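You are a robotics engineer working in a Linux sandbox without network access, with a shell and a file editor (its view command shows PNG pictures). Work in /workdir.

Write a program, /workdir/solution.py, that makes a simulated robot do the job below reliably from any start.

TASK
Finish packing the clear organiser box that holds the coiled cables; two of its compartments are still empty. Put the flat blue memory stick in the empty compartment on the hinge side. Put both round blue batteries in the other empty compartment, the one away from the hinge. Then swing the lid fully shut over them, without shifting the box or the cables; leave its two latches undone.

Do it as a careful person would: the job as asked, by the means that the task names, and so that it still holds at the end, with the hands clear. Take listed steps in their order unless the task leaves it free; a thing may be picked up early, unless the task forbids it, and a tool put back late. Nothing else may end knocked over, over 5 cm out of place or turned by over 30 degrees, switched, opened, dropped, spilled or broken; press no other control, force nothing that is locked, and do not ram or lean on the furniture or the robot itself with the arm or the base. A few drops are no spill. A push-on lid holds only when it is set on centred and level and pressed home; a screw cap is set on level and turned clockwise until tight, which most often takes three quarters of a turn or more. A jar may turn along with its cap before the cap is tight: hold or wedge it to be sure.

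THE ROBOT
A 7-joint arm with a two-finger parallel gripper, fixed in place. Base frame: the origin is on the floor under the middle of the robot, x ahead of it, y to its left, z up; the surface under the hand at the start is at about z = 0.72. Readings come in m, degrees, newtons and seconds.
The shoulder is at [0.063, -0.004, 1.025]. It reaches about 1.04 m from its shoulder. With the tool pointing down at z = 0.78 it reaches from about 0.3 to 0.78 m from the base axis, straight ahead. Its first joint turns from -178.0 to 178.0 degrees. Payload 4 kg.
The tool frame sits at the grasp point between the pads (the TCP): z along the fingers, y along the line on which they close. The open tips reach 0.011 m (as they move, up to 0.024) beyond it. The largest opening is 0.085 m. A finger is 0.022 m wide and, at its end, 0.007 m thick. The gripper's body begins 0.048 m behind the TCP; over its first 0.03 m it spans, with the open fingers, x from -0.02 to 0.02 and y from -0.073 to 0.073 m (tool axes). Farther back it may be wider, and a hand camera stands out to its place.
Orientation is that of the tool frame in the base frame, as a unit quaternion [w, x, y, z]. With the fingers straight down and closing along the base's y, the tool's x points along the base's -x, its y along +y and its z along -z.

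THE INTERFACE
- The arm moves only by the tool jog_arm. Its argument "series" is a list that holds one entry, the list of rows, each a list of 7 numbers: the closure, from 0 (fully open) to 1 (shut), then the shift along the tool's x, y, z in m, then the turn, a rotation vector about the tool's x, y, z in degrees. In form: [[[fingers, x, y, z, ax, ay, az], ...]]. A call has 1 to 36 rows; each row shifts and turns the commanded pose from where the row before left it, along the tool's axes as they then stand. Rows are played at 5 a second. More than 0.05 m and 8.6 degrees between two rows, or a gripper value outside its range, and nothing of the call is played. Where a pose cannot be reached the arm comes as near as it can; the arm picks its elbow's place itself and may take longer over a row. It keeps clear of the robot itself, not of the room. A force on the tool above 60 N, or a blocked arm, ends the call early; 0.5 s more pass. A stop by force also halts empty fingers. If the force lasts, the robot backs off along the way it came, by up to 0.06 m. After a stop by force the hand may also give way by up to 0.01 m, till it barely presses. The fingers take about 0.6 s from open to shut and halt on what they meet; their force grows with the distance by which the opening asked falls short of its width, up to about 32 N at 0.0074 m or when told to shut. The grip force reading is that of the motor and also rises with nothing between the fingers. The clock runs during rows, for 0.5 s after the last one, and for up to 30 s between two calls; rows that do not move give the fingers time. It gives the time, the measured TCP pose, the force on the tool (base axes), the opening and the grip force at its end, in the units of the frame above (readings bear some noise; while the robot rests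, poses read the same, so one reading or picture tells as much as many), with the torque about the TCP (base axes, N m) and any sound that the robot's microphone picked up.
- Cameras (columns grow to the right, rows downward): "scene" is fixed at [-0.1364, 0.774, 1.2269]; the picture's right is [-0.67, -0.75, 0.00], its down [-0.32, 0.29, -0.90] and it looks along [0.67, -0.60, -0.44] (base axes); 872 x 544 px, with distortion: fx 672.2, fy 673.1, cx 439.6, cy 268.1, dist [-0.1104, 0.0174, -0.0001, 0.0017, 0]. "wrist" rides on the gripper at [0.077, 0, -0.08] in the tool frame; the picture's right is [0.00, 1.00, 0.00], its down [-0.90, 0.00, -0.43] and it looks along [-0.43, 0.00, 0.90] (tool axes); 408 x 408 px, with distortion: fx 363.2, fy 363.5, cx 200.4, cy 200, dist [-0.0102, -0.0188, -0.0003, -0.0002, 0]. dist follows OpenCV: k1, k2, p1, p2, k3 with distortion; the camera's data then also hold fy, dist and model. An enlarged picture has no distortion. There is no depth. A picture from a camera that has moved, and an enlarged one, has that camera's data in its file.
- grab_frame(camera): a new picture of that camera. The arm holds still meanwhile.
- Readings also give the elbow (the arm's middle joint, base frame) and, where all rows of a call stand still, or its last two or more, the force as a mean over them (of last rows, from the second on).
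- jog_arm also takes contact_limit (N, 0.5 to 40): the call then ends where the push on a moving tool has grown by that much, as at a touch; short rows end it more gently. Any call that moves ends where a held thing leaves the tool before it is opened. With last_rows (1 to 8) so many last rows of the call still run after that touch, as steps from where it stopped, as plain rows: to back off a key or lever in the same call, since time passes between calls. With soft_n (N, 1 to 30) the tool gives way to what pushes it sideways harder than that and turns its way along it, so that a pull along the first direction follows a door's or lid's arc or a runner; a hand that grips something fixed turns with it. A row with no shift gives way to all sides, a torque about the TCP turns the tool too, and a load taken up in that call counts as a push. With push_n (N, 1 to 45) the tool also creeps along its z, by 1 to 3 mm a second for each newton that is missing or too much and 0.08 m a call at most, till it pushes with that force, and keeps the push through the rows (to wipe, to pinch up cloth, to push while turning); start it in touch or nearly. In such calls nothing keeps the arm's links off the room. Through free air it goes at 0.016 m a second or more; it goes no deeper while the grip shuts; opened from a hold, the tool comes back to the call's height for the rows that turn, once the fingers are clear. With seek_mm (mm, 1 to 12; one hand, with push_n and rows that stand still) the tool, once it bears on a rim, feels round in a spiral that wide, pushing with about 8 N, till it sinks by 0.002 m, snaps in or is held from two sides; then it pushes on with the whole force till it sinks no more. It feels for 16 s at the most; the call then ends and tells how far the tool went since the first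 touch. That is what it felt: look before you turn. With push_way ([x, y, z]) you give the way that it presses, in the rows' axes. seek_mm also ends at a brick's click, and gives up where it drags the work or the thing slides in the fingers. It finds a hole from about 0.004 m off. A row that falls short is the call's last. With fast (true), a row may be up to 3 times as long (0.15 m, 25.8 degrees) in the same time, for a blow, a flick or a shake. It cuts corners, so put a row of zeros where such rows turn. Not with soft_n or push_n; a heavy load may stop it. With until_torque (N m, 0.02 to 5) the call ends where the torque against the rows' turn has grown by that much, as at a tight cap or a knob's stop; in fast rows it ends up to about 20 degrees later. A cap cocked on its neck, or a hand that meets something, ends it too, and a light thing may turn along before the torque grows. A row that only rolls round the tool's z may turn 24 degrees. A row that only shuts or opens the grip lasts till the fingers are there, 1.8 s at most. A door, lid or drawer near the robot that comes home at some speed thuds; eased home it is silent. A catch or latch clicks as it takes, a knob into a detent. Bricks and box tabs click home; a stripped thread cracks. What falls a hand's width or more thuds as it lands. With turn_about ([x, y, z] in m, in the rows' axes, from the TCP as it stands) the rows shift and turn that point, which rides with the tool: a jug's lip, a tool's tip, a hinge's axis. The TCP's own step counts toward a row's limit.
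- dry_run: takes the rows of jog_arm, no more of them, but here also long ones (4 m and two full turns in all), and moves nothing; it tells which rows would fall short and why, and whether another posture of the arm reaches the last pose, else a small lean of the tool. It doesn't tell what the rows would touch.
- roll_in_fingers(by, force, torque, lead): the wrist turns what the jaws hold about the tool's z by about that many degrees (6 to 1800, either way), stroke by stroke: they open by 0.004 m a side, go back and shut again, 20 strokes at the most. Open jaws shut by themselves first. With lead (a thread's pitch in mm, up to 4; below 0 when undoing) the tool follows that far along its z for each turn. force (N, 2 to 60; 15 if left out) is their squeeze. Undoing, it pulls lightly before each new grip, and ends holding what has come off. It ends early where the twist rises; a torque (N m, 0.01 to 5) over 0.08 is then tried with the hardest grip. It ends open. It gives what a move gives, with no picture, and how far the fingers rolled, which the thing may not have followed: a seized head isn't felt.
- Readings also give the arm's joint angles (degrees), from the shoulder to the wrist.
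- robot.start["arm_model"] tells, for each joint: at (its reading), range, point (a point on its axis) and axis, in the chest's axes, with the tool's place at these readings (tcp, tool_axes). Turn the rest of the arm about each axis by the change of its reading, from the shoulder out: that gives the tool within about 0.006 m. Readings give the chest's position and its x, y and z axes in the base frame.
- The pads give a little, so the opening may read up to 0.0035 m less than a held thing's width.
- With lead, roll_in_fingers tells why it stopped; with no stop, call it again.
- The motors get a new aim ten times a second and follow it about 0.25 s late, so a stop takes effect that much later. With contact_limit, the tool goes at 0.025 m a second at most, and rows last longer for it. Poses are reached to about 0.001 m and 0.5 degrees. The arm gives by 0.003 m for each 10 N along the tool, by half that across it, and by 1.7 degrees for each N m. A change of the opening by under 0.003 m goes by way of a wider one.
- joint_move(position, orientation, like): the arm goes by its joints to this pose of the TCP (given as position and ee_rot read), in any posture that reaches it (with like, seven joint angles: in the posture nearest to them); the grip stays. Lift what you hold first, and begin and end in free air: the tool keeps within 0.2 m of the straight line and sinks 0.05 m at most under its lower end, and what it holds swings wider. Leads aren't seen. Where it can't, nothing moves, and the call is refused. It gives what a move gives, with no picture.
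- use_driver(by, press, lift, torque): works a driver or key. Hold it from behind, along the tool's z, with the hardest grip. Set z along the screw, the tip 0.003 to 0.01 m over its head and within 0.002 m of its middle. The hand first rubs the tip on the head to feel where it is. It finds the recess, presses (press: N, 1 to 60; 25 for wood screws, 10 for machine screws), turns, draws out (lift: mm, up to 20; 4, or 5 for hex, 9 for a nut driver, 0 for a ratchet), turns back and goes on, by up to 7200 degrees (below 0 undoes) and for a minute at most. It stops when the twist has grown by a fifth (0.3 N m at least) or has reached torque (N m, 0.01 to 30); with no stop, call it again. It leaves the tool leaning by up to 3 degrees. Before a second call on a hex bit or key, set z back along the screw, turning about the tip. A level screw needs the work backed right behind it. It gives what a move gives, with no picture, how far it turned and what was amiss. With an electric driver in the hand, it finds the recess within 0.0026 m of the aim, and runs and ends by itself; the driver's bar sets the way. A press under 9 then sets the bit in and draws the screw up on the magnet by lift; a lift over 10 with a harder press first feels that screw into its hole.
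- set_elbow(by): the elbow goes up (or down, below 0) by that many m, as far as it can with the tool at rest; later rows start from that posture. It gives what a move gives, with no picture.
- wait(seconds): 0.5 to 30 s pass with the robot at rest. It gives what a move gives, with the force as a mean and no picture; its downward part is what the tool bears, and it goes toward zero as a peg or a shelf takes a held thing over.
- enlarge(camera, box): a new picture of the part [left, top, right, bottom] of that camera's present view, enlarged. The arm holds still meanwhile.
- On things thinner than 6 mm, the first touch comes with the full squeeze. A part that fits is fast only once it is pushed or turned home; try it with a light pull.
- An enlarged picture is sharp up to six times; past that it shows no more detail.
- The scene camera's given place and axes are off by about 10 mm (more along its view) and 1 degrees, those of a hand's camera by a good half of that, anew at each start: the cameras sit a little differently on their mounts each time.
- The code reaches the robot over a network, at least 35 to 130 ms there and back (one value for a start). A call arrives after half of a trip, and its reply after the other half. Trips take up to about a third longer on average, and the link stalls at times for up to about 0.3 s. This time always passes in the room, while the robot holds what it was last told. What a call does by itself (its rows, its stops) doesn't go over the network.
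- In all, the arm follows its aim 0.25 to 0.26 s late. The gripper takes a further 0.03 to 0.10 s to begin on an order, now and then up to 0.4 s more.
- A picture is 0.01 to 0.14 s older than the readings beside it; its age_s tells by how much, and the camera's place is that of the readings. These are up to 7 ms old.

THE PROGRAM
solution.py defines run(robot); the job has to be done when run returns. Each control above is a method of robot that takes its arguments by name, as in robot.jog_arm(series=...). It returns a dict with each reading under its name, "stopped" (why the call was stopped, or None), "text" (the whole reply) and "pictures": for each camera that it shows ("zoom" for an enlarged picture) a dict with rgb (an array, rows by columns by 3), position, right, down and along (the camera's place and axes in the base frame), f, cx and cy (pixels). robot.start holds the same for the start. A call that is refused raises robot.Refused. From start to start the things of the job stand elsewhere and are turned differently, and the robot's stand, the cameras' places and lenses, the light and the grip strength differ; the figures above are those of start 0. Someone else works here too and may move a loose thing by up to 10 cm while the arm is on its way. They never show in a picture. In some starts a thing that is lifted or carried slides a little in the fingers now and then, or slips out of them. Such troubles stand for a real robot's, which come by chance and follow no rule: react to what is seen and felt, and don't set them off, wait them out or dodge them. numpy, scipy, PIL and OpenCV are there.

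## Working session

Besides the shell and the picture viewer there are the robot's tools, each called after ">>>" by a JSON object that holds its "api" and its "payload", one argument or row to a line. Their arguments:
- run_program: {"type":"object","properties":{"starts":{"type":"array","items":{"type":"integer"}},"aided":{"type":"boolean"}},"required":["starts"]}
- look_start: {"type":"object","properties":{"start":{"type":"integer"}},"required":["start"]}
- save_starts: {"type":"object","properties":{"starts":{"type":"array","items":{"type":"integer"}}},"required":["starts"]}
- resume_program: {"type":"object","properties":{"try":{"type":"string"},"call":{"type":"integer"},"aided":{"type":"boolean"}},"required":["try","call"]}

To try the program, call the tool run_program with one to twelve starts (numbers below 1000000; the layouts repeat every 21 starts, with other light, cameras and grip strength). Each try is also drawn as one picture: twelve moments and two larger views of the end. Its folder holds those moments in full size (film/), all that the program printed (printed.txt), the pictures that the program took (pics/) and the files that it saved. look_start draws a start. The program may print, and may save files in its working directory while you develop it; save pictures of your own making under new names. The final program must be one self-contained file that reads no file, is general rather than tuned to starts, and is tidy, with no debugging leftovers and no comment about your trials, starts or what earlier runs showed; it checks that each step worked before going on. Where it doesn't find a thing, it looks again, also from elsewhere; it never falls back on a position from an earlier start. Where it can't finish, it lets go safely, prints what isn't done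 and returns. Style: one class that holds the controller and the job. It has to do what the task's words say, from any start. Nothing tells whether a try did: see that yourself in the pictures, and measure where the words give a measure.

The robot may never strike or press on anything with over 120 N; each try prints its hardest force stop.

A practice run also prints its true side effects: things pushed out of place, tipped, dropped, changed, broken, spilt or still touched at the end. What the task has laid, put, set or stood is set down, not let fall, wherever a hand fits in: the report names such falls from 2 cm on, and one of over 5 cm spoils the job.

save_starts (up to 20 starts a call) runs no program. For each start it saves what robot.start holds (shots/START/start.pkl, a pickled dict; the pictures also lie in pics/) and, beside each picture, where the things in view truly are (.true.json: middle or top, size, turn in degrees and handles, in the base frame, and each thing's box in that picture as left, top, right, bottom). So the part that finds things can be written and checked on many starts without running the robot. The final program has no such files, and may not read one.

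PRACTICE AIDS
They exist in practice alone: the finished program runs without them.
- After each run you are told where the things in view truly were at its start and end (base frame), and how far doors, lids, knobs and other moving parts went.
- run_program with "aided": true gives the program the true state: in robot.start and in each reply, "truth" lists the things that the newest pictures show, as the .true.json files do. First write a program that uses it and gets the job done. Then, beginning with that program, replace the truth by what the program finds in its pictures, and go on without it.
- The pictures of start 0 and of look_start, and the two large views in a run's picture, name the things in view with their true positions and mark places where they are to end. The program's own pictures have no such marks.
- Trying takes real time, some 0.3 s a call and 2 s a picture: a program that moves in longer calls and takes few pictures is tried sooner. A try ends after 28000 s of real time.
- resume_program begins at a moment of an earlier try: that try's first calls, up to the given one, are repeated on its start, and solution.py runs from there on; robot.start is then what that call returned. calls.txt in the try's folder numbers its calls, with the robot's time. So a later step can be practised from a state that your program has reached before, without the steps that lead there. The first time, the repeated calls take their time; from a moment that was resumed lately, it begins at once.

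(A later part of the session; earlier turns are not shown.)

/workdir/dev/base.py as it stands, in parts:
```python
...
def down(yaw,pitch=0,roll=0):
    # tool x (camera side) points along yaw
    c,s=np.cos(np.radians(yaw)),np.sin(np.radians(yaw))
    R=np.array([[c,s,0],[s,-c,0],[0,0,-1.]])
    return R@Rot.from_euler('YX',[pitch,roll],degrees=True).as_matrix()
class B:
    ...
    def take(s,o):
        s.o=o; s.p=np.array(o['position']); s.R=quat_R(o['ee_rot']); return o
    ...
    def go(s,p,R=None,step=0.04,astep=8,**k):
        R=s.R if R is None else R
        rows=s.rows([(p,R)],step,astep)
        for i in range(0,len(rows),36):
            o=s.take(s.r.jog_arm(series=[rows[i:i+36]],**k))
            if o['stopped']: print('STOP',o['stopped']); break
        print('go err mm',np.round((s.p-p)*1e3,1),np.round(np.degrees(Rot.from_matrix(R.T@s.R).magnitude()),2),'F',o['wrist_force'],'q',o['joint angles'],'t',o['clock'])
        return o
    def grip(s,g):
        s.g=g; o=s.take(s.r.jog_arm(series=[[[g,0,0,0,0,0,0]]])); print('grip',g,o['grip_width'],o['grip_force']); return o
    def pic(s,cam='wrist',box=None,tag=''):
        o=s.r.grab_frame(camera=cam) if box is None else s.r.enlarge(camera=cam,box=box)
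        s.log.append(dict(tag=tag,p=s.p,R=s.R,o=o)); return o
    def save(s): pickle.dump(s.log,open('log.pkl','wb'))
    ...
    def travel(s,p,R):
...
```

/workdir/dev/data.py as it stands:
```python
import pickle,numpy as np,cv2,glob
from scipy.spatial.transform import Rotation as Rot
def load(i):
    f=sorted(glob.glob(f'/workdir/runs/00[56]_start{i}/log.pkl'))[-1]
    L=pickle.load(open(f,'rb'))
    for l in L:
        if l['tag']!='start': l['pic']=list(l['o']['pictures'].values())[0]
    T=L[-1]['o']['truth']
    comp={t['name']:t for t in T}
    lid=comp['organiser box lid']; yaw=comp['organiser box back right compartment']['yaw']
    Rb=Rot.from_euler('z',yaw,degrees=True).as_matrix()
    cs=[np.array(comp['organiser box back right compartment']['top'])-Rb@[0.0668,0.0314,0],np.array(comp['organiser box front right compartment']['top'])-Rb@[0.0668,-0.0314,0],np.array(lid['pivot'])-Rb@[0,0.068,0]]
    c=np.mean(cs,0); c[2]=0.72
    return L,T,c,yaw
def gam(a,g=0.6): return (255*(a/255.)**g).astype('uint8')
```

View /workdir/v/a.png

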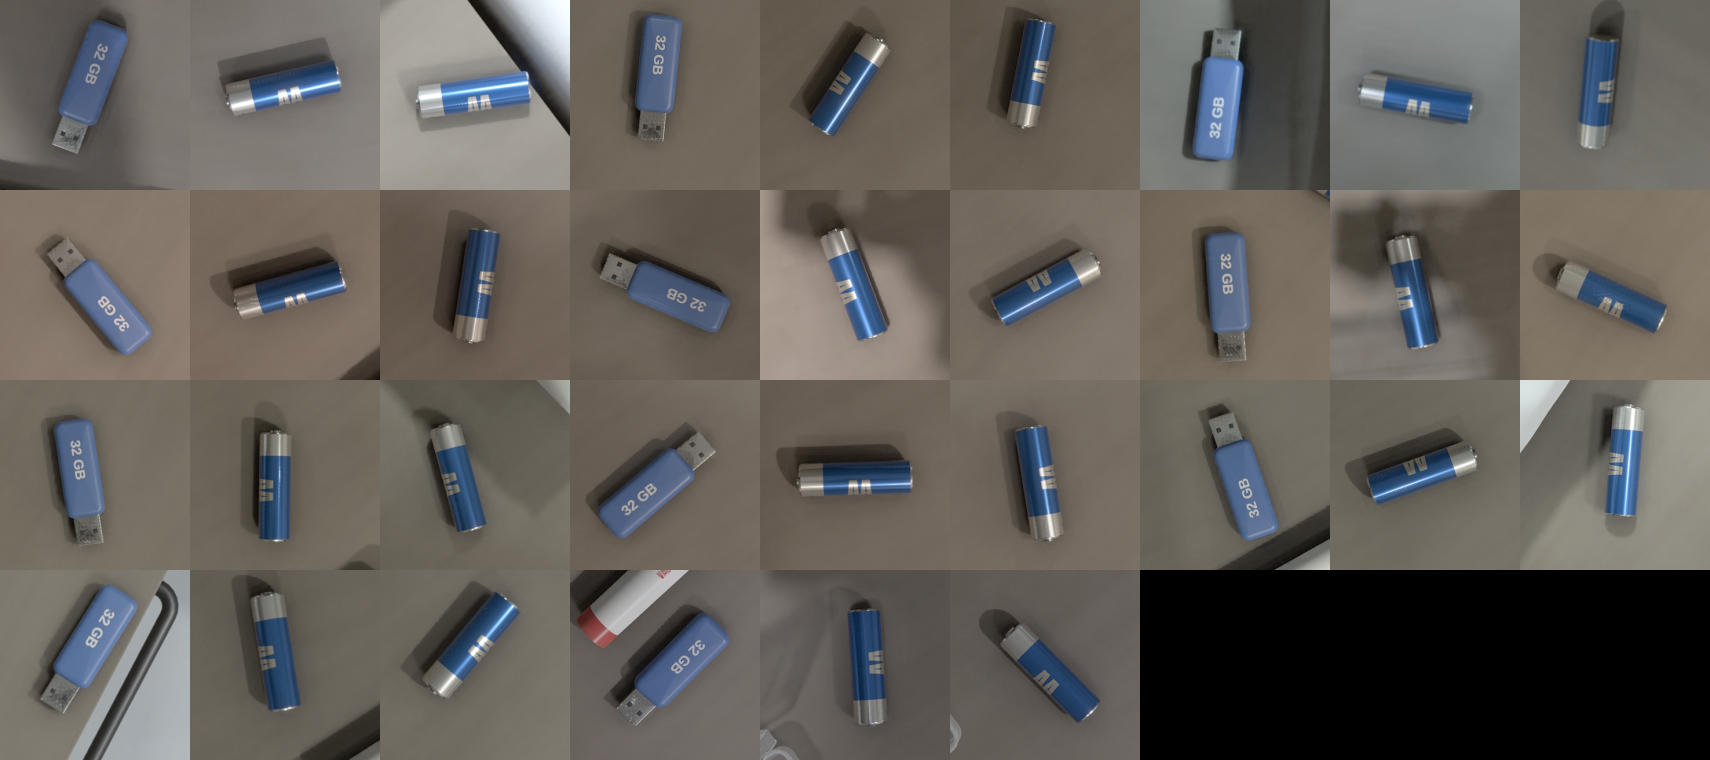

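```bash
cd /workdir/dev; cat >> data.py <<'EOF'
def proj(pic,P):
    d=P-pic['position']; z=d@pic['along']; x=d@pic['right']/z; y=d@pic['down']/z
    if 'dist' in pic:
        k1,k2,p1,p2,k3=pic['dist']; r=x*x+y*y; k=1+k1*r+k2*r*r
        x,y=x*k+2*p1*x*y+p2*(r+2*x*x),y*k+p1*(r+2*y*y)+2*p2*x*y
    return np.stack([pic['f']*x+pic['cx'],pic.get('fy',pic['f'])*y+pic['cy']],-1)
def rect(pic,c,yaw,z,hx,hy,res):
    Rb=Rot.from_euler('z',yaw,degrees=True).as_matrix()
    X,Y=np.meshgrid(np.arange(-hx,hx,res),np.arange(hy,-hy,-res))
    P=np.stack([X,Y,0*X],-1)@Rb.T+[c[0],c[1],z]
    uv=proj(pic,P).astype('float32')
    return cv2.remap(pic['rgb'],uv[...,0],uv[...,1],cv2.INTER_CUBIC)
EOF
python3 -c "
from data import *
rows=[]
for i,ks in ((0,(0,2,3)),(6,(1,2,4))):
    L,T,c,yaw=load(i)
    B=[l for l in L if l['tag']=='box']
    rows.append(np.hstack([gam(rect(B[k]['pic'],c,yaw,0.747,0.115,0.085,0.0004),0.8) for k in ks]))
cv2.imwrite('../v/a.png',np.vstack(rows)[...,::-1])
"
```

```text
(no output)
```

View /workdir/v/a.png

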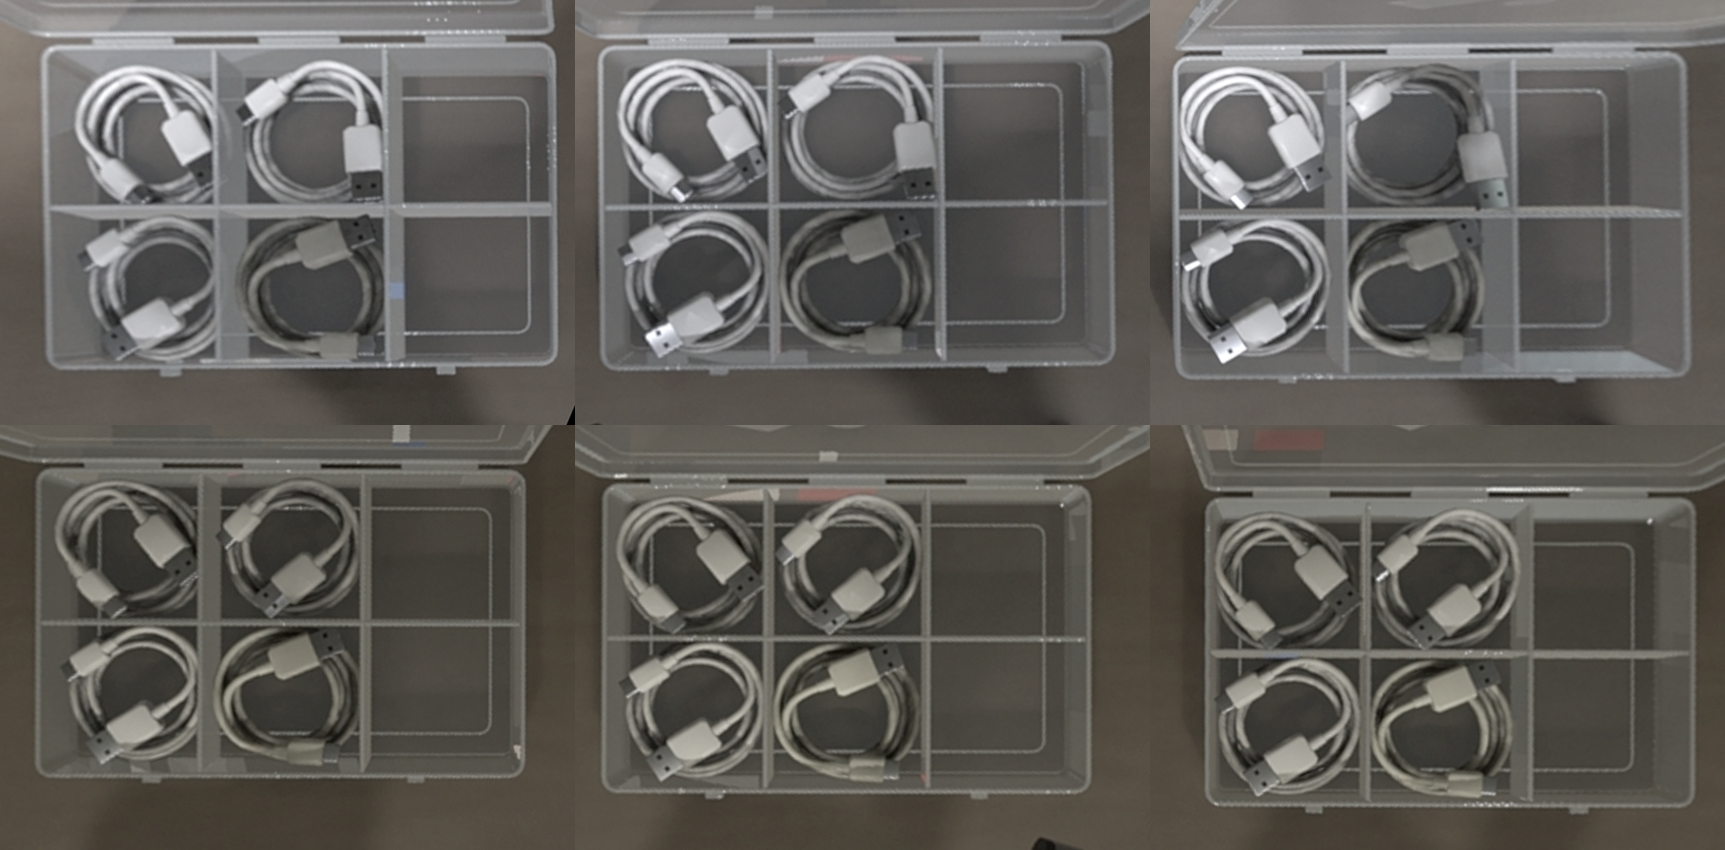

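```bash
cd /workdir/dev; cat > vis.py <<'EOF'
import cv2
import numpy as np
from scipy.ndimage import gaussian_filter1d
from scipy.optimize import least_squares
from scipy.spatial.transform import Rotation

RIM_X, RIM_Y, RIM_Z = 0.1003, 0.0648, 0.027
WEB_X, WEB_Z = 0.0333, 0.026
FOOT_X, FOOT_Y, FOOT_Z = 0.0885, 0.0515, 0.001

def turn(axis, degrees):
    return Rotation.from_euler(axis, degrees, degrees=True).as_matrix()

class V:
    def __init__(self):
        self.mount = np.zeros(7)
        self.table = 0.72

    def camera(self, pic, mount=None):
        mount = self.mount if mount is None else mount
        axes = np.column_stack([pic["right"], pic["down"], pic["along"]])
        return pic["position"] + axes @ mount[:3], axes @ Rotation.from_rotvec(mount[3:6]).as_matrix()

    def project(self, pic, points):
        origin, axes = self.camera(pic)
        local = (points - origin) @ axes
        depth = np.maximum(local[..., 2], 1e-3)
        x, y = local[..., 0] / depth, local[..., 1] / depth
        if "dist" in pic:
            k1, k2, p1, p2, _ = pic["dist"]
            r = np.minimum(x * x + y * y, 1.0)
            k = 1 + k1 * r + k2 * r * r
            x, y = x * k + 2 * p1 * x * y + p2 * (r + 2 * x * x), y * k + p1 * (r + 2 * y * y) + 2 * p2 * x * y
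        k=1+self.mount[6]
        return np.stack([pic["f"] * x*k + pic["cx"], pic.get("fy", pic["f"]) * y*k + pic["cy"]], -1)

    def on_plane(self, pic, pixels, height, mount=None):
        origin, axes = self.camera(pic, mount)
        mount = self.mount if mount is None else mount
        flat = (np.reshape(pixels, (-1, 2)) - [pic["cx"], pic["cy"]]) / [pic["f"], pic.get("fy", pic["f"])]/(1+mount[6])
        if "dist" in pic:
            flat = cv2.undistortPoints(flat[:, None], np.eye(3), np.array(pic["dist"], float))[:, 0]
        rays = np.column_stack([flat, np.ones(len(flat))]) @ axes.T
        return origin + rays * ((height - origin[2]) / rays[:, 2])[:, None]

    def sample(self, pic, image, points):
        pixels = self.project(pic, points).astype(np.float32)
        grid = pixels.reshape(-1, pixels.shape[-2], 2)
        values = cv2.remap(image, grid[..., 0], grid[..., 1], cv2.INTER_LINEAR, borderMode=cv2.BORDER_REPLICATE)
        seen = np.all((pixels > 1) & (pixels < np.array(image.shape[1::-1]) - 2), -1)
        return values.reshape(pixels.shape[:-1] + image.shape[2:]), seen

    @staticmethod
    def shade(pic):
        return np.log(pic["rgb"].astype(np.float32).mean(2) + 12)

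    def match_box(self, pic, centre, reach, yaws, heights, cell):
        shade = self.shade(pic)
        ticks = np.arange(-reach, reach, cell)
        plane = np.stack([*np.meshgrid(ticks, ticks), np.zeros((len(ticks),) * 2)], -1)
        gap = max(2, round(0.003 / cell))
        best = (0.0, None)
        for height in heights:
            for yaw in yaws:
                points = plane @ turn("z", yaw).T + [centre[0], centre[1], height]
                top, seen = self.sample(pic, shade, points)
                score = 0
                for axis, half, places in ((0, RIM_X, (-RIM_Y, 0, RIM_Y)), (1, RIM_Y, (-RIM_X, -WEB_X, WEB_X, RIM_X))):
                    smooth = gaussian_filter1d(top, 0.004 / cell, 1 - axis)
                    ridge = smooth - (np.roll(smooth, gap, axis) + np.roll(smooth, -gap, axis)) / 2
                    ridge = np.tanh(ridge / 0.08) * seen
                    size = 2 * round(0.92 * half / cell) + 1
                    line = cv2.blur(ridge, (size, 1) if axis == 0 else (1, size), borderType=cv2.BORDER_CONSTANT)
                    line = np.sqrt(np.maximum(line, 0) + 0.01)
                    line = cv2.dilate(line, np.ones((3, 1) if axis == 0 else (1, 3)))*0.5+line*0.5
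                    score = score + sum(np.roll(line, -round(place / cell), axis) for place in places) / 7
                at = np.unravel_index(np.argmax(score), score.shape)
                if score[at] > best[0]:
                    best = (float(score[at]), np.array([*points[at][:2], height - RIM_Z, yaw]))
        return best

    @staticmethod
    def box_lines():
        rows = []
        for y, z, half, width in ((-RIM_Y, RIM_Z, RIM_X, .0022), (RIM_Y, RIM_Z, RIM_X, .0022), (0, WEB_Z, RIM_X, .0017),
                                  (-FOOT_Y, FOOT_Z, FOOT_X, .0014), (FOOT_Y, FOOT_Z, FOOT_X, .0014)):
            rows += [(x, y, z, 1, width) for x in np.linspace(0.012 - half, half - 0.012, 24)]
        for x, z, half, width in ((RIM_X, RIM_Z, RIM_Y, .0022), (WEB_X, WEB_Z, RIM_Y, .0017), (FOOT_X, FOOT_Z, FOOT_Y, .0014)):
            rows += [(side * x, y, z, 0, width) for side in (-1, 1) for y in np.linspace(0.012 - half, half - 0.012, 16)]
        return np.array(rows)

    def find_lines(self, pic, box, window):
        lines = self.box_lines()
        across = np.eye(3)[lines[:, 3].astype(int)]
        along = np.eye(3)[1 - lines[:, 3].astype(int)]
        step = 0.0002
        offsets = np.arange(-40, 41) * step
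        local = (lines[:, None, None, :3] + across[:, None, None] * offsets[:, None, None]
                 + along[:, None, None] * np.linspace(-0.0035, 0.0035, 9)[:, None])
        spin = turn("z", box[3])
        values, seen = self.sample(pic, self.shade(pic), local @ spin.T + box[:3])
        profile = gaussian_filter1d(values.mean(2), 1.5, 1)
        index = np.arange(len(offsets))
        gap = np.round(lines[:, 4:] / step).astype(int)
        left, right = (profile - np.take_along_axis(profile, np.clip(index + side * gap, 0, index[-1]), 1) for side in (-1, 1))
        ridge = np.minimum(left, right)
        peak = np.argmax(np.where(np.abs(offsets) <= window, ridge, -1), 1)
        good = (ridge[np.arange(len(lines)), peak] > 0.035) & seen.all((1, 2)) & (np.abs(offsets[peak]) < window - step)
        found = (lines[:, :3] + across * offsets[peak, None]) @ spin.T + box[:3]
        return self.project(pic, found[good]), lines[good]

    def line_errors(self, pic, pixels, lines, box, mount):
        local = (self.on_plane(pic, pixels, box[2] + lines[:, 2], mount) - box[:3]) @ turn("z", box[3])
        return (local - lines[:, :3])[np.arange(len(lines)), lines[:, 3].astype(int)]

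    def fit_box(self, pics, guesses, zs=0.003, fs=1e-5):
        state = np.r_[np.mean(guesses, 0), self.mount]
        state[2] = self.table
        prior = np.r_[zs, 0.006, 0.006, 0.008, 0.012, 0.012, 0.012, fs]
        for window in (0.003, 0.002, 0.0014, 0.0014):
            marks = [self.find_lines(pic, guess, window) for pic, guess in zip(pics, guesses)]
            def errors(s):
                data = [self.line_errors(pic, *mark, s[:4], s[4:]) / 0.0004 for pic, mark in zip(pics, marks)]
                data=np.concatenate(data)
                data=np.sign(data)*np.sqrt(2*(np.sqrt(1+data**2)-1))*0.25
                return np.concatenate([data, np.r_[s[2] - 0.72, s[4:]] / prior])
            fit = least_squares(errors, state, x_scale=np.r_[1e-3, 1e-3, 1e-3, 0.3, [1e-3] * 3, [3e-3] * 4])
            state = fit.x
            self.mount = state[4:]
            guesses = [state[:4]] * len(pics)
        self.marks=marks
        self.cov=np.linalg.inv(fit.jac.T@fit.jac)
        return state[:4]
EOF
cat > t1.py <<'EOF'
from data import *; from vis import *; import time
for i in range(11):
    L,T,c,yaw=load(i); v=V()
    out=[]
    t=time.time()
    for l in L:
        if l['tag']=='survey':
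            pic=l['pic']; cen=v.on_plane(pic,[200,200],0.747)[0]
            s,b=v.match_box(pic,cen,0.36,np.arange(-90,90,2.5),[0.747],0.002)
            inside=np.all((proj(pic,c)>0)&(proj(pic,c)<408))
            out.append(f"{s:.2f} d={np.linalg.norm(b[:2]-c[:2])*1e3:4.0f} a={(b[3]-yaw+90)%180-90:5.1f} {'in ' if inside else 'out'}")
    print(i,' | '.join(out),round(time.time()-t,1))
EOF
python3 t1.py
```

```text
0 0.46 d= 525 a=  2.5 out | 0.92 d=   3 a=  0.0 in  | 0.78 d=   4 a=  0.0 in  7.3
1 0.50 d= 489 a=-90.0 out | 0.62 d=  75 a=  0.0 in  | 0.78 d=  14 a=  0.0 in  6.9
2 0.89 d=   7 a=  0.0 in  | 0.92 d=   7 a=  0.0 in  | 0.51 d= 402 a=-90.0 out 7.3
3 0.52 d= 289 a= 85.0 out | 0.84 d=   3 a=  0.0 in  | 0.86 d=   7 a=  0.0 in  8.0
4 0.50 d= 750 a=  0.0 out | 0.46 d= 615 a=  5.0 out | 0.96 d=   3 a=  0.0 in  8.2
5 0.50 d= 784 a=-90.0 out | 0.49 d=  95 a=-85.0 out | 0.88 d=   6 a=  0.0 in  9.2
6 0.56 d= 218 a= 87.5 out | 0.75 d=   4 a=  0.0 in  | 0.84 d=  10 a=  0.0 in  8.4
7 0.50 d= 738 a=  0.0 out | 0.64 d=  64 a=  0.0 in  | 0.94 d=   3 a=  0.0 in  9.1
8 0.51 d= 400 a= 87.5 out | 0.74 d=  10 a=  0.0 in  | 0.98 d=   5 a=  0.0 in  8.9
9 0.50 d= 541 a=-90.0 out | 0.90 d=  10 a=  0.0 in  | 0.81 d=   7 a=  0.0 in  8.8
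10 0.48 d= 183 a=-87.5 out | 0.89 d=   1 a=  0.0 in  | 0.87 d=   5 a=  0.0 in  7.6
```

```bash
cd /workdir/dev; cat > t2.py <<'EOF'
from data import *; from vis import *; import time,collections,sys
res=collections.defaultdict(list); G={}
import os
if os.path.exists('G.pkl'): G=pickle.load(open('G.pkl','rb'))
for i in range(11):
    L,T,c,yaw=load(i); v=V()
    t=time.time()
    pics=[l['pic'] for l in L if l['tag']=='box']
    if i not in G: G[i]=[v.match_box(p,c+[0.005,-0.004,0],0.14,yaw+np.arange(-2,2.1,1),0.747+np.arange(-0.018,0.019,0.006),0.001) for p in pics]
    g=G[i]
    b=v.fit_box(pics,[x[1] for x in g],float(sys.argv[1]),float(sys.argv[2]))
    e=np.concatenate([v.line_errors(p,*m,b,v.mount) for p,m in zip(pics,v.marks)])
    for p,m in zip(pics,v.marks):
        for ln,er in zip(m[1],v.line_errors(p,*m,b,v.mount)): res[(int(ln[3]),round(ln[int(ln[3])],4))].append(er)
    print(i,np.round([x[0] for x in g],2),'err',np.round((b[:3]-c)*1e3,1),round(b[3]-yaw,2),'mount',np.round(v.mount[:3]*1e3,1),np.round(np.degrees(v.mount[3:6]),2),round(v.mount[6],4),len(e),round(np.median(abs(e))*1e3,2),round(time.time()-t,1))
pickle.dump(G,open('G.pkl','wb'))
print(np.round(np.sqrt(np.diag(v.cov))*1e3,2))
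for k in sorted(res): print(k,len(res[k]),np.round(np.percentile(res[k],[25,50,75])*1e3,2))
EOF
python3 t2.py 0.003 1e-5
```

```text
0 [0.85 0.95 0.95 0.98 0.87] err [ 2.7  1.4 -0.6] 0.43 mount [0.8 4.  5.3] [0.24 0.41 0.17] -0.0 679 0.32 5.6
1 [0.96 0.97 0.93 0.92 0.87] err [-0.7  0.1  0.7] 0.79 mount [  6.2   8.6 -17.5] [-0.02 -0.14 -0.56] -0.0 804 0.4 4.5
2 [0.93 0.92 0.94 0.92 0.94] err [ 1.2 -0.3 -0.5] -0.24 mount [5.3 1.8 3. ] [0.29 0.23 0.05] -0.0 665 0.26 4.5
3 [0.87 0.91 0.91 0.83 0.89] err [ 0.5  1.6 -1.4] -0.18 mount [-0.1  0.4  2.1] [ 0.65 -0.02 -0.43] -0.0 718 0.31 4.3
4 [0.85 0.97 0.9  0.97 0.9 ] err [ 0.7  0.7 -0.5] -0.42 mount [0.2 0.4 0.9] [ 0.09  0.04 -0.48] -0.0 736 0.4 4.0
5 [0.89 0.98 0.93 0.9  0.87] err [-0.1  2.3 -2.1] 0.61 mount [ 4.1 -5.8 -0.7] [-0.33  0.11 -0.28] -0.0 674 0.36 4.4
6 [0.97 0.93 0.93 0.87 0.86] err [ 0.5  0.5 -3.3] 0.1 mount [ 5.4 -0.6 -8.8] [ 0.39  0.23 -0.23] -0.0 700 0.28 4.1
7 [0.9  0.97 0.92 0.88 0.87] err [ 0.1  1.9 -2.7] -0.49 mount [ 0.9 -2.1  6. ] [ 0.13  0.26 -0.07] -0.0 724 0.37 4.4
8 [0.93 0.98 0.91 0.93 0.86] err [ 1.4  1.1 -1.9] 0.01 mount [-0.2  1.8 -4.1] [ 0.1  -0.22 -0.31] -0.0 752 0.37 4.4
9 [1.   0.98 0.94 0.9  0.94] err [-0.7  0.4 -1.9] 0.36 mount [ 5.2  8.1 13.1] [ 0.07 -0.21 -0.55] 0.0 770 0.38 4.3
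10 [0.92 0.93 0.93 0.88 0.93] err [ 0.9  1.6 -1.6] 0.7 mount [-2.5 -2.9  9.7] [-0.13  0.06 -0.42] -0.0 738 0.42 4.1
[1.0000e-01 1.3000e-01 7.0000e-01 5.4768e+02 1.5100e+00 1.2600e+00
 7.8000e-01 3.9300e+00 4.7800e+00 9.0200e+00 1.0000e-02]
(0, np.float64(-0.1003)) 847 [-0.31 -0.17  0.02]
(0, np.float64(-0.0885)) 413 [-0.04  0.16  0.29]
(0, np.float64(-0.0333)) 716 [-0.58 -0.41 -0.23]
(0, np.float64(0.0333)) 802 [0.34 0.47 0.64]
(0, np.float64(0.0885)) 870 [-0.25 -0.2  -0.08]
(0, np.float64(0.1003)) 847 [0.15 0.22 0.4 ]
(1, np.float64(-0.0648)) 987 [0.2  0.47 0.84]
(1, np.float64(-0.0515)) 777 [-0.42  0.15  0.43]
(1, np.float64(0.0)) 808 [-0.54 -0.31 -0.12]
(1, np.float64(0.0515)) 599 [-0.81 -0.62 -0.36]
(1, np.float64(0.0648)) 294 [-0.22  0.23  0.51]
```

```bash
cd /workdir/dev; sed -i 's/^RIM_X, RIM_Y, RIM_Z = .*/RIM_X, RIM_Y, RIM_Z = 0.1005, 0.0646, 0.027/; s/^WEB_X, WEB_Z = .*/WEB_X, WEB_Z = 0.0337, 0.026/; s/^FOOT_X, FOOT_Y, FOOT_Z = .*/FOOT_X, FOOT_Y, FOOT_Z = 0.0883, 0.0512, 0.001/' vis.py
cat > t3.py <<'EOF'
from data import *; from vis import *; import time,collections,sys
G=pickle.load(open('G.pkl','rb'))
acc=[];rows=[]
for i in range(11):
    L,T,c,yaw=load(i); v=V()
    pics=[l['pic'] for l in L if l['tag']=='box']
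    b=v.fit_box(pics,[x[1] for x in G[i]],0.003,1e-5)
    s=''
    for p in pics:
        bb=b.copy()
        for w in (0.002,0.0014):
            m=v.find_lines(p,bb,w)
            bb=least_squares(lambda x:v.line_errors(p,*m,x,v.mount)/3e-4,bb,loss='soft_l1',x_scale=[1e-3,1e-3,1e-3,.3]).x
        s+=str(np.round((bb-b)*[1e3,1e3,1e3,1],1))
        acc.append(rect2:=None)
        er=v.line_errors(p,*m,bb,v.mount); view=(v.camera(p)[0]-((m[1][:,:3])@turn('z',bb[3]).T+bb[:3]))@turn('z',bb[3])
        for ln,e,d in zip(m[1],er,view): rows.append((ln[3],ln[int(ln[3])],e,d[int(ln[3])]/d[2]))
        X,Y=np.meshgrid(np.arange(0.02,0.112,0.00015),np.arange(0.08,-0.075,-0.00015))
        im,_=v.sample(p,p['rgb'].astype('float32'),np.stack([X,Y,0*X+0.027],-1)@turn('z',bb[3]).T+bb[:3]); acc[-1]=im/im.mean()
    print(i,np.round((b[:3]-c)*1e3,1),round(b[3]-yaw,2),s)
rows=np.array(rows)
for k in sorted({(r[0],round(r[1],4)) for r in rows}):
    r=rows[(rows[:,0]==k[0])&(abs(rows[:,1]-k[1])<1e-4)]
    f=least_squares(lambda x:(x[0]+x[1]*r[:,3]-r[:,2])/2e-4,[0,0],loss='soft_l1',x_scale=1e-3)
    print(int(k[0]),float(k[1]),len(r),'offset, dz',np.round(f.x*[1e3,-1e3],2),'mad',round(np.median(abs(f.fun))*0.2,2))
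m=np.mean(acc,0); cv2.imwrite('../v/a.png',np.clip(np.rot90(m)*130,0,255)[...,::-1])
EOF
python3 t3.py
```

```text
0 [ 1.7  0.3 -0.4] 0.37 [-0.2  0.1 -0.2  0.1][ 0.  -0.   0.3  0. ][ 0.1 -0.1  0.3  0. ][-0.2  0.1  0.3 -0.1][-0.1 -0.1  0.3  0. ]
1 [-0.6  0.1  0.5] 0.64 [-0.1 -0.1 -0.1 -0. ][ 0.1  0.1  0.2 -0. ][-0.1 -0.   0.2 -0. ][ 0.7 -0.1 -1.3  0.1][-0.1 -0.2  0.4  0.1]
2 [ 1.3 -0.3 -0.2] -0.31 [-0.1 -0.1  0.2  0.1][ 0.1  0.1 -0.   0.1][ 0.1 -0.1 -0.1 -0.1][ 0.  -0.1 -0.1 -0.2][-0.1  0.  -0.   0. ]
3 [0.5 1.  0.1] -0.12 [ 0.1 -0.1  0.3  0. ][ 0.  -0.1  0.4  0. ][-0.1  0.   0.2 -0. ][ 0.7 -0.4 -1.2 -0. ][-0.1 -0.2  0.1  0.1]
4 [ 0.8  0.5 -0.6] -0.2 [-0.2  0.1 -0.4  0.1][0.2 0.  0.  0. ][-0.3 -0.2  0.5  0.1][-0.2  0.7  0.6 -0.2][-0.1 -0.2  0.2  0.1]
5 [-0.1  1.7 -0.7] 0.38 [ 0.   0.3 -0.3  0.1][-0.1 -0.1  0.1 -0.2][-0.  -0.1  0.3 -0.1][ 0.2 -0.  -0.2 -0. ][ 0.5 -0.1 -1.1  0. ]
6 [ 0.5 -0.1 -1.2] 0.18 [ 0.1 -0.2  0.3 -0.1][-0.   0.1  0.2 -0. ][0.  0.  0.1 0. ][ 0.7 -0.5 -1.3  0. ][-0.1 -0.4  0.4  0. ]
7 [ 0.2  1.2 -1.4] -0.34 [-0.1 -0.3 -0.1  0.2][-0.1  0.1  0.3 -0. ][ 0.1  0.1  0.5 -0. ][ 0.3 -0.2 -0.7  0. ][ 0.1 -0.   0.  -0. ]
8 [ 1.4  0.7 -1.2] -0.15 [-0.1 -0.1 -0.2  0.1][-0.   0.1 -0.1 -0. ][-0.  -0.1  0.1  0. ][ 0.3 -0.4 -0.4 -0.1][-0.  -0.7 -0.   0.1]
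9 [-0.6 -0.1 -0.5] 0.24 [ 0.1 -0.1  0.2  0. ][ 0.  -0.1  0.3  0.1][ 0.  -0.  -0.1 -0.1][-0.   0.1  0.1 -0.1][-0.1 -0.3  0.3 -0. ]
10 [ 0.9  1.3 -0.9] 0.43 [ 0.2 -0.2  0.3  0.1][-0.1 -0.2  0.   0. ][-0.1  0.2  0.1 -0. ][ 0.8 -0.4 -1.3  0. ][-0.1 -0.2  0.4  0.1]
0 -0.1005 855 offset, dz [-0.14 -0.08] mad 0.11
0 -0.0883 416 offset, dz [-0.21 -0.1 ] mad 0.19
0 -0.0337 739 offset, dz [-0.12  0.09] mad 0.14
0 0.0337 821 offset, dz [0.1  0.01] mad 0.11
0 0.0883 870 offset, dz [ 0.09 -0.12] mad 0.07
0 0.1005 842 offset, dz [ 0.16 -0.08] mad 0.08
1 -0.0646 952 offset, dz [ 0.71 -0.25] mad 0.2
1 -0.0512 779 offset, dz [0.2  0.44] mad 0.13
1 0.0 1093 offset, dz [-0.25  0.29] mad 0.12
1 0.0512 894 offset, dz [-0.3   0.27] mad 0.15
1 0.0646 208 offset, dz [-0.07 -0.46] mad 0.53[ WARN:0@23.040] global loadsave.cpp:1063 imwrite_ Unsupported depth image for selected encoder is fallbacked to CV_8U.
```

View /workdir/v/a.png

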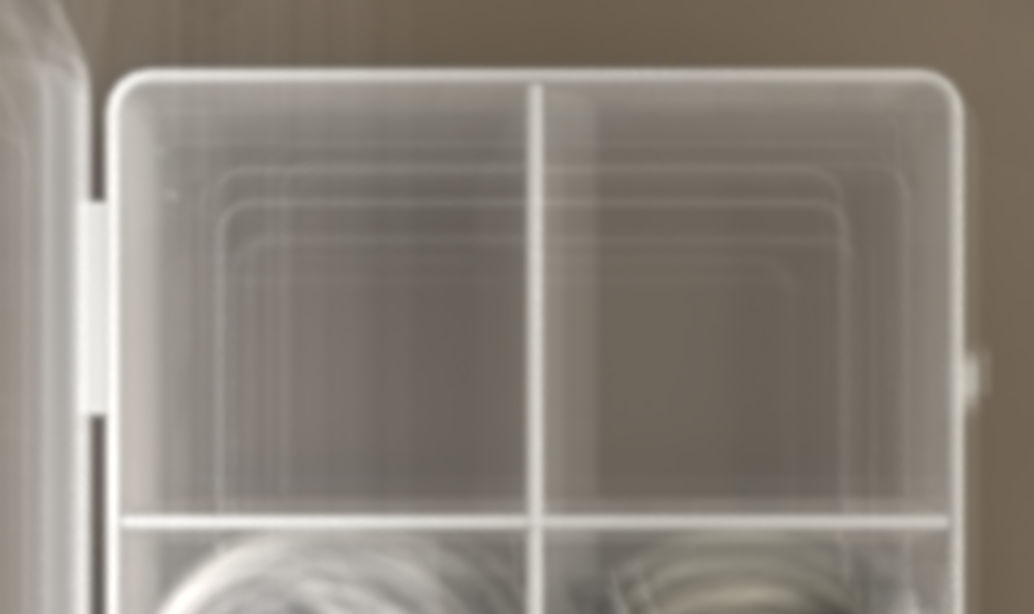

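```bash
cd /workdir/dev; sed -i 's/^RIM_X, RIM_Y, RIM_Z = .*/RIM_X, RIM_Y, RIM_Z = 0.1006, 0.0631, 0.027/; s/^WEB_X, WEB_Z = .*/WEB_X, WEB_Z = 0.0338, 0.026/; s/^FOOT_X, FOOT_Y, FOOT_Z = .*/FOOT_X, FOOT_Y, FOOT_Z = 0.0884, 0.0509, 0.001/' vis.py; sed -i 's/Rb@\[0,0.068,0\]/Rb@[0,0.0657,0]/' data.py; rm G.pkl; python3 t2.py 0.003 1e-5 | head -11; python3 t3.py 2>/dev/null | cut -c1-150
```

```text
0 [0.97 0.97 0.98 0.97 0.99] err [ 1.  -0.4 -0.2] 0.12 mount [1.1 4.4 4. ] [0.3  0.36 0.54] 0.0 894 0.19 3.9
1 [0.98 0.99 1.   0.92 1.  ] err [-0.7 -0.7 -0.1] 0.41 mount [  5.1   7.5 -16.3] [-0.17  0.   -0.23] -0.0 917 0.19 3.9
2 [0.98 0.89 0.98 0.99 0.99] err [ 0.5 -0.3 -0.3] -0.23 mount [6.6 1.2 2.8] [ 0.19  0.01 -0.01] -0.0 816 0.19 3.5
3 [0.99 1.   1.   0.86 1.  ] err [ 0.4 -0.2  0.1] -0.39 mount [2.2 1.2 0.6] [ 0.71 -0.37 -0.22] -0.0 820 0.18 3.5
4 [1.   0.98 0.99 0.98 1.  ] err [ 0.7 -0.7 -0.4] -0.27 mount [ 1.6 -1.8  1.3] [-0.29 -0.19 -0.31] -0.0 865 0.18 3.6
5 [0.95 0.95 0.98 0.95 0.97] err [-0.1  0.5 -0.3] 0.02 mount [ 2.5 -5.3 -2. ] [-0.35  0.37  0.5 ] -0.0 806 0.18 3.9
6 [0.99 0.99 1.   0.89 1.  ] err [ 0.5 -1.2 -0.9] -0.16 mount [  7.   -0.3 -11.1] [0.3  0.   0.03] -0.0 837 0.17 3.5
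7 [0.93 0.98 0.98 0.93 0.96] err [ 0.2  0.1 -0.9] -0.72 mount [ 2.1 -2.8  4.3] [-0.1   0.09  0.21] 0.0 902 0.2 3.3
8 [1.   0.99 1.   0.94 0.99] err [ 1.4 -0.6  0.3] -0.48 mount [ 1.7  1.3 -6.1] [-0.09 -0.49  0.1 ] -0.0 904 0.19 3.4
9 [1.   1.   1.   0.88 1.  ] err [-0.6 -1.1 -0.3] -0.05 mount [ 5.9  7.9 11.6] [-0.03 -0.31 -0.14] 0.0 870 0.19 3.7
10 [0.98 0.99 1.   0.95 1.  ] err [ 0.9  0.4 -0.6] 0.11 mount [-2.6 -2.7  8.9] [-0.15  0.09 -0.02] 0.0 853 0.19 3.5
0 [ 1.  -0.4 -0.2] 0.12 [-0.1  0.2 -0.3 -0. ][ 0.1  0.   0.1 -0. ][ 0.2 -0.1  0.  -0. ][-0.4  0.1  0.3 -0. ][0.1 0.  0.1 0.1]
1 [-0.7 -0.7 -0.1] 0.41 [-0.1 -0.1 -0.   0. ][ 0.1  0.   0.2 -0. ][-0.2  0.   0.  -0. ][ 0.3 -0.1 -0.5  0. ][ 0.1 -0.1  0.1  0. ]
2 [ 0.5 -0.3 -0.3] -0.23 [-0.1 -0.1  0.3  0. ][ 0.1  0.1 -0.2  0. ][-0.  -0.1  0.2  0. ][ 0.   0.2  0.4 -0.1][ 0.  -0.  -0.2  0. ]
3 [ 0.4 -0.2  0.1] -0.39 [ 0.2 -0.1  0.3 -0. ][-0.  -0.1  0.  -0. ][-0.   0.   0.1  0. ][ 0.4 -0.3 -0.6  0. ][ 0.   0.  -0.4 -0. ]
4 [ 0.7 -0.7 -0.4] -0.27 [-0.2  0.3 -0.6 -0. ][ 0.2 -0.  -0.   0. ][-0.2 -0.1  0.2 -0. ][-0.1  0.1  0.2  0. ][-0.2  0.   0.3 -0. ]
5 [-0.1  0.5 -0.3] 0.02 [ 0.2  0.2 -0.1  0. ][-0.  -0.2 -0.1 -0. ][-0.  -0.   0.2 -0. ][ 0.1 -0.1 -0.2 -0. ][-0.2  0.1  0.  -0. ]
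6 [ 0.5 -1.2 -0.9] -0.16 [ 0.  -0.2  0.2  0. ][-0.  0.  0. -0.][ 0.1 -0.   0.1 -0. ][ 0.4 -0.3 -0.7  0.1][ 0.  -0.  -0.1  0. ]
7 [ 0.2  0.1 -0.9] -0.72 [ 0.1 -0.2  0.5 -0. ][-0.1 -0.   0.1 -0. ][ 0.1  0.1  0.3 -0. ][ 0.2 -0.1 -0.6  0.1][ 0.1 -0.2 -0.1  0. ]
8 [ 1.4 -0.6  0.3] -0.48 [ 0.  -0.1  0.1 -0. ][ 0.   0.2 -0.1 -0. ][ 0.1 -0.1 -0.1  0. ][ 0.1 -0.2 -0.1  0. ][-0.2  0.1  0.2  0. ]
9 [-0.6 -1.1 -0.3] -0.05 [ 0.  -0.   0.   0.1][ 0.   0.  -0.1  0. ][ 0.  -0.  -0.3 -0. ][ 0.1 -0.1 -0.1  0. ][-0.1 -0.   0.2 -0. ]
10 [ 0.9  0.4 -0.6] 0.11 [ 0.2 -0.1  0.1  0. ][-0.1 -0.2 -0.2 -0. ][-0.2  0.1  0.2 -0. ][ 0.3 -0.2 -0.3  0. ][-0.   0.2  0.2  0. ]
0 -0.1006 832 offset, dz [ 0.1  -0.01] mad 0.1
0 -0.0884 427 offset, dz [0.08 0.23] mad 0.16
0 -0.0338 750 offset, dz [ 0.03 -0.04] mad 0.12
0 0.0338 823 offset, dz [ 0.03 -0.13] mad 0.09
0 0.0884 868 offset, dz [-0.16  0.22] mad 0.08
0 0.1006 826 offset, dz [-0.02 -0.02] mad 0.04
1 -0.0631 1217 offset, dz [-0.3 -0.4] mad 0.11
1 -0.0509 781 offset, dz [0.12 0.04] mad 0.1
1 0.0 1150 offset, dz [-0.06 -0.16] mad 0.14
1 0.0509 863 offset, dz [0.14 0.05] mad 0.12
1 0.0631 979 offset, dz [0.06 0.06] mad 0.09
```

```bash
cd /workdir/dev
python3 -c "
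from data import *
ims=[]
for i in (0,2,6,8):
    L,T,c,yaw=load(i)
    for l in L:
        for t in l['o'].get('truth',[]):
            if 'pillow' in t['name'] and i==8: P=t
    S=[l['pic'] for l in L if l['tag']=='survey']
    O=[l['pic'] for l in L if l['tag']=='obj']
    k={0:2,2:0,6:2,8:2}[i]
    ims.append(np.vstack([S[0 if i<3 else 1]['rgb'],O[k]['rgb']]))
print(P)
cv2.imwrite('../v/a.png',gam(np.hstack(ims),0.8)[...,::-1])
"
```

```text
{'name': 'right white pillow', 'centre': [0.956, 0.78, 0.794], 'corners': [[1.296, 0.995, 0.826], [0.658, 1.002, 0.824], [0.639, 0.556, 0.772], [1.291, 0.555, 0.77]], 'top_z': 0.906}
```

View /workdir/v/a.png

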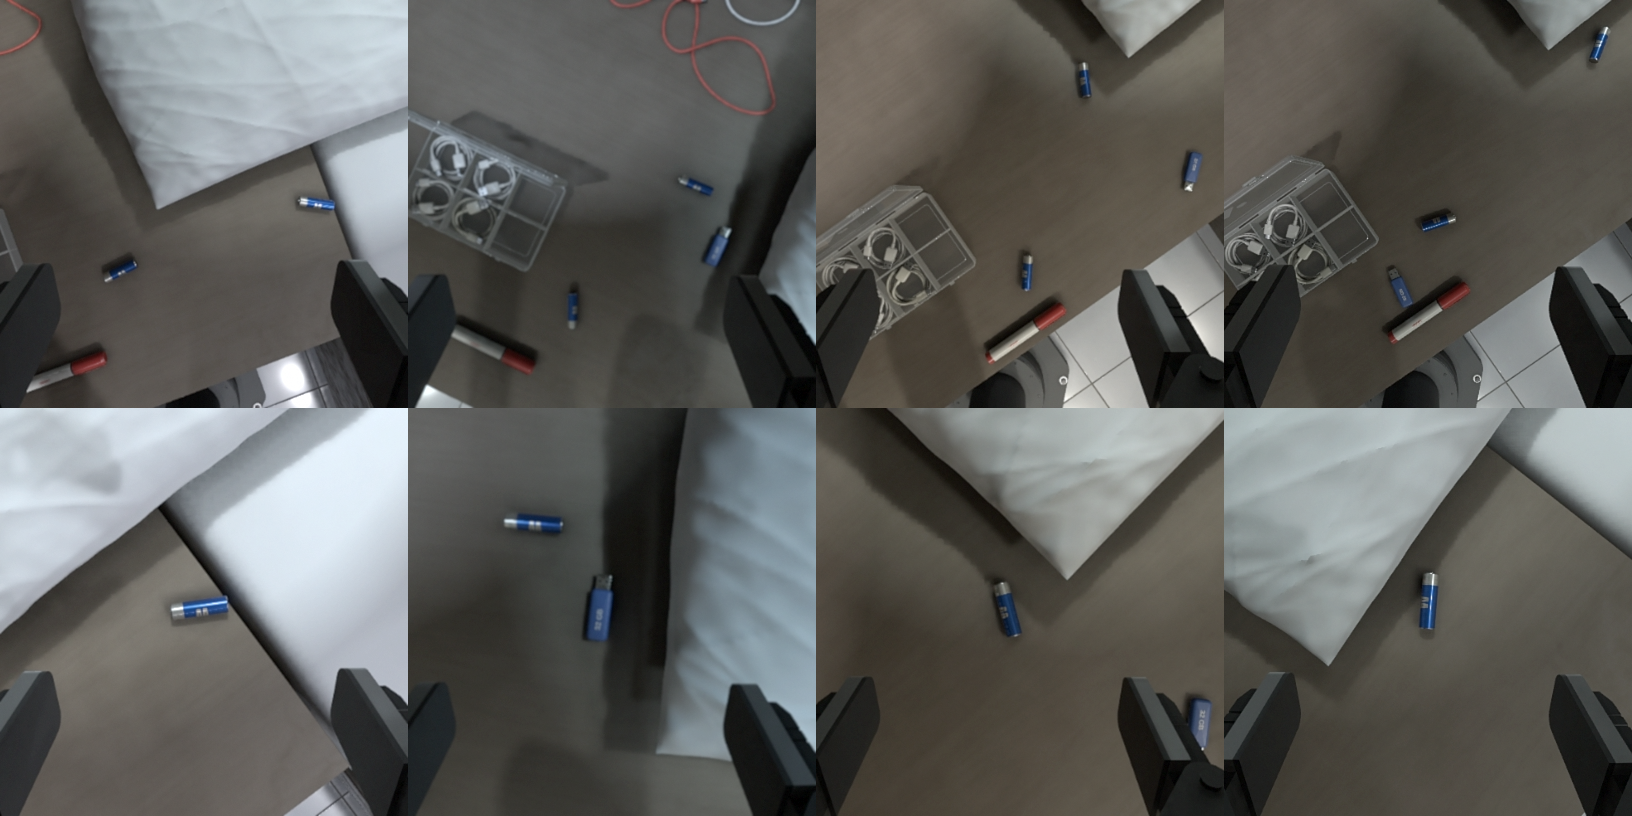

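```bash
cd /workdir
cat > dev/e4.py <<'EOF'
def run(robot):
    b=B(robot)
    sc=robot.start['pictures']['scene']
    p=np.array([0.03,0.42,1.06])
    def shot():
        d=b.p+[0,0,0.065]-sc['position']; z=d@sc['along']; u=sc['f']*(d@sc['right'])/z+sc['cx']; v=sc['f']*(d@sc['down'])/z+sc['cy']
        b.pic('scene',box=[int(u-240),int(max(0,v-150)),int(u+240),int(max(0,v-150)+300)])
    yaw=np.degrees(np.arctan2(*(p-sc['position'])[1::-1]))
    b.travel(p,down(yaw,-18)); b.grip(0.78); shot()
    b.travel(p,down(yaw+90,0,0)); shot()
    b.travel([0.30,0.42,0.80],down(30))
    for g in (0.78,0.6):
        b.grip(g); b.go([0.30,0.42,0.752],down(30)); o=b.go([0.30,0.42,0.735],down(30),step=0.001,contact_limit=3); print(o['text'][:420]); print(b.p)
        o=b.take(robot.wait(seconds=0.5)); print(b.p,o['wrist_force'])
        b.go([0.30,0.42,0.76],down(30))
    b.save()
EOF
cat dev/base.py dev/e4.py > solution.py
```

```text
(no output)
```

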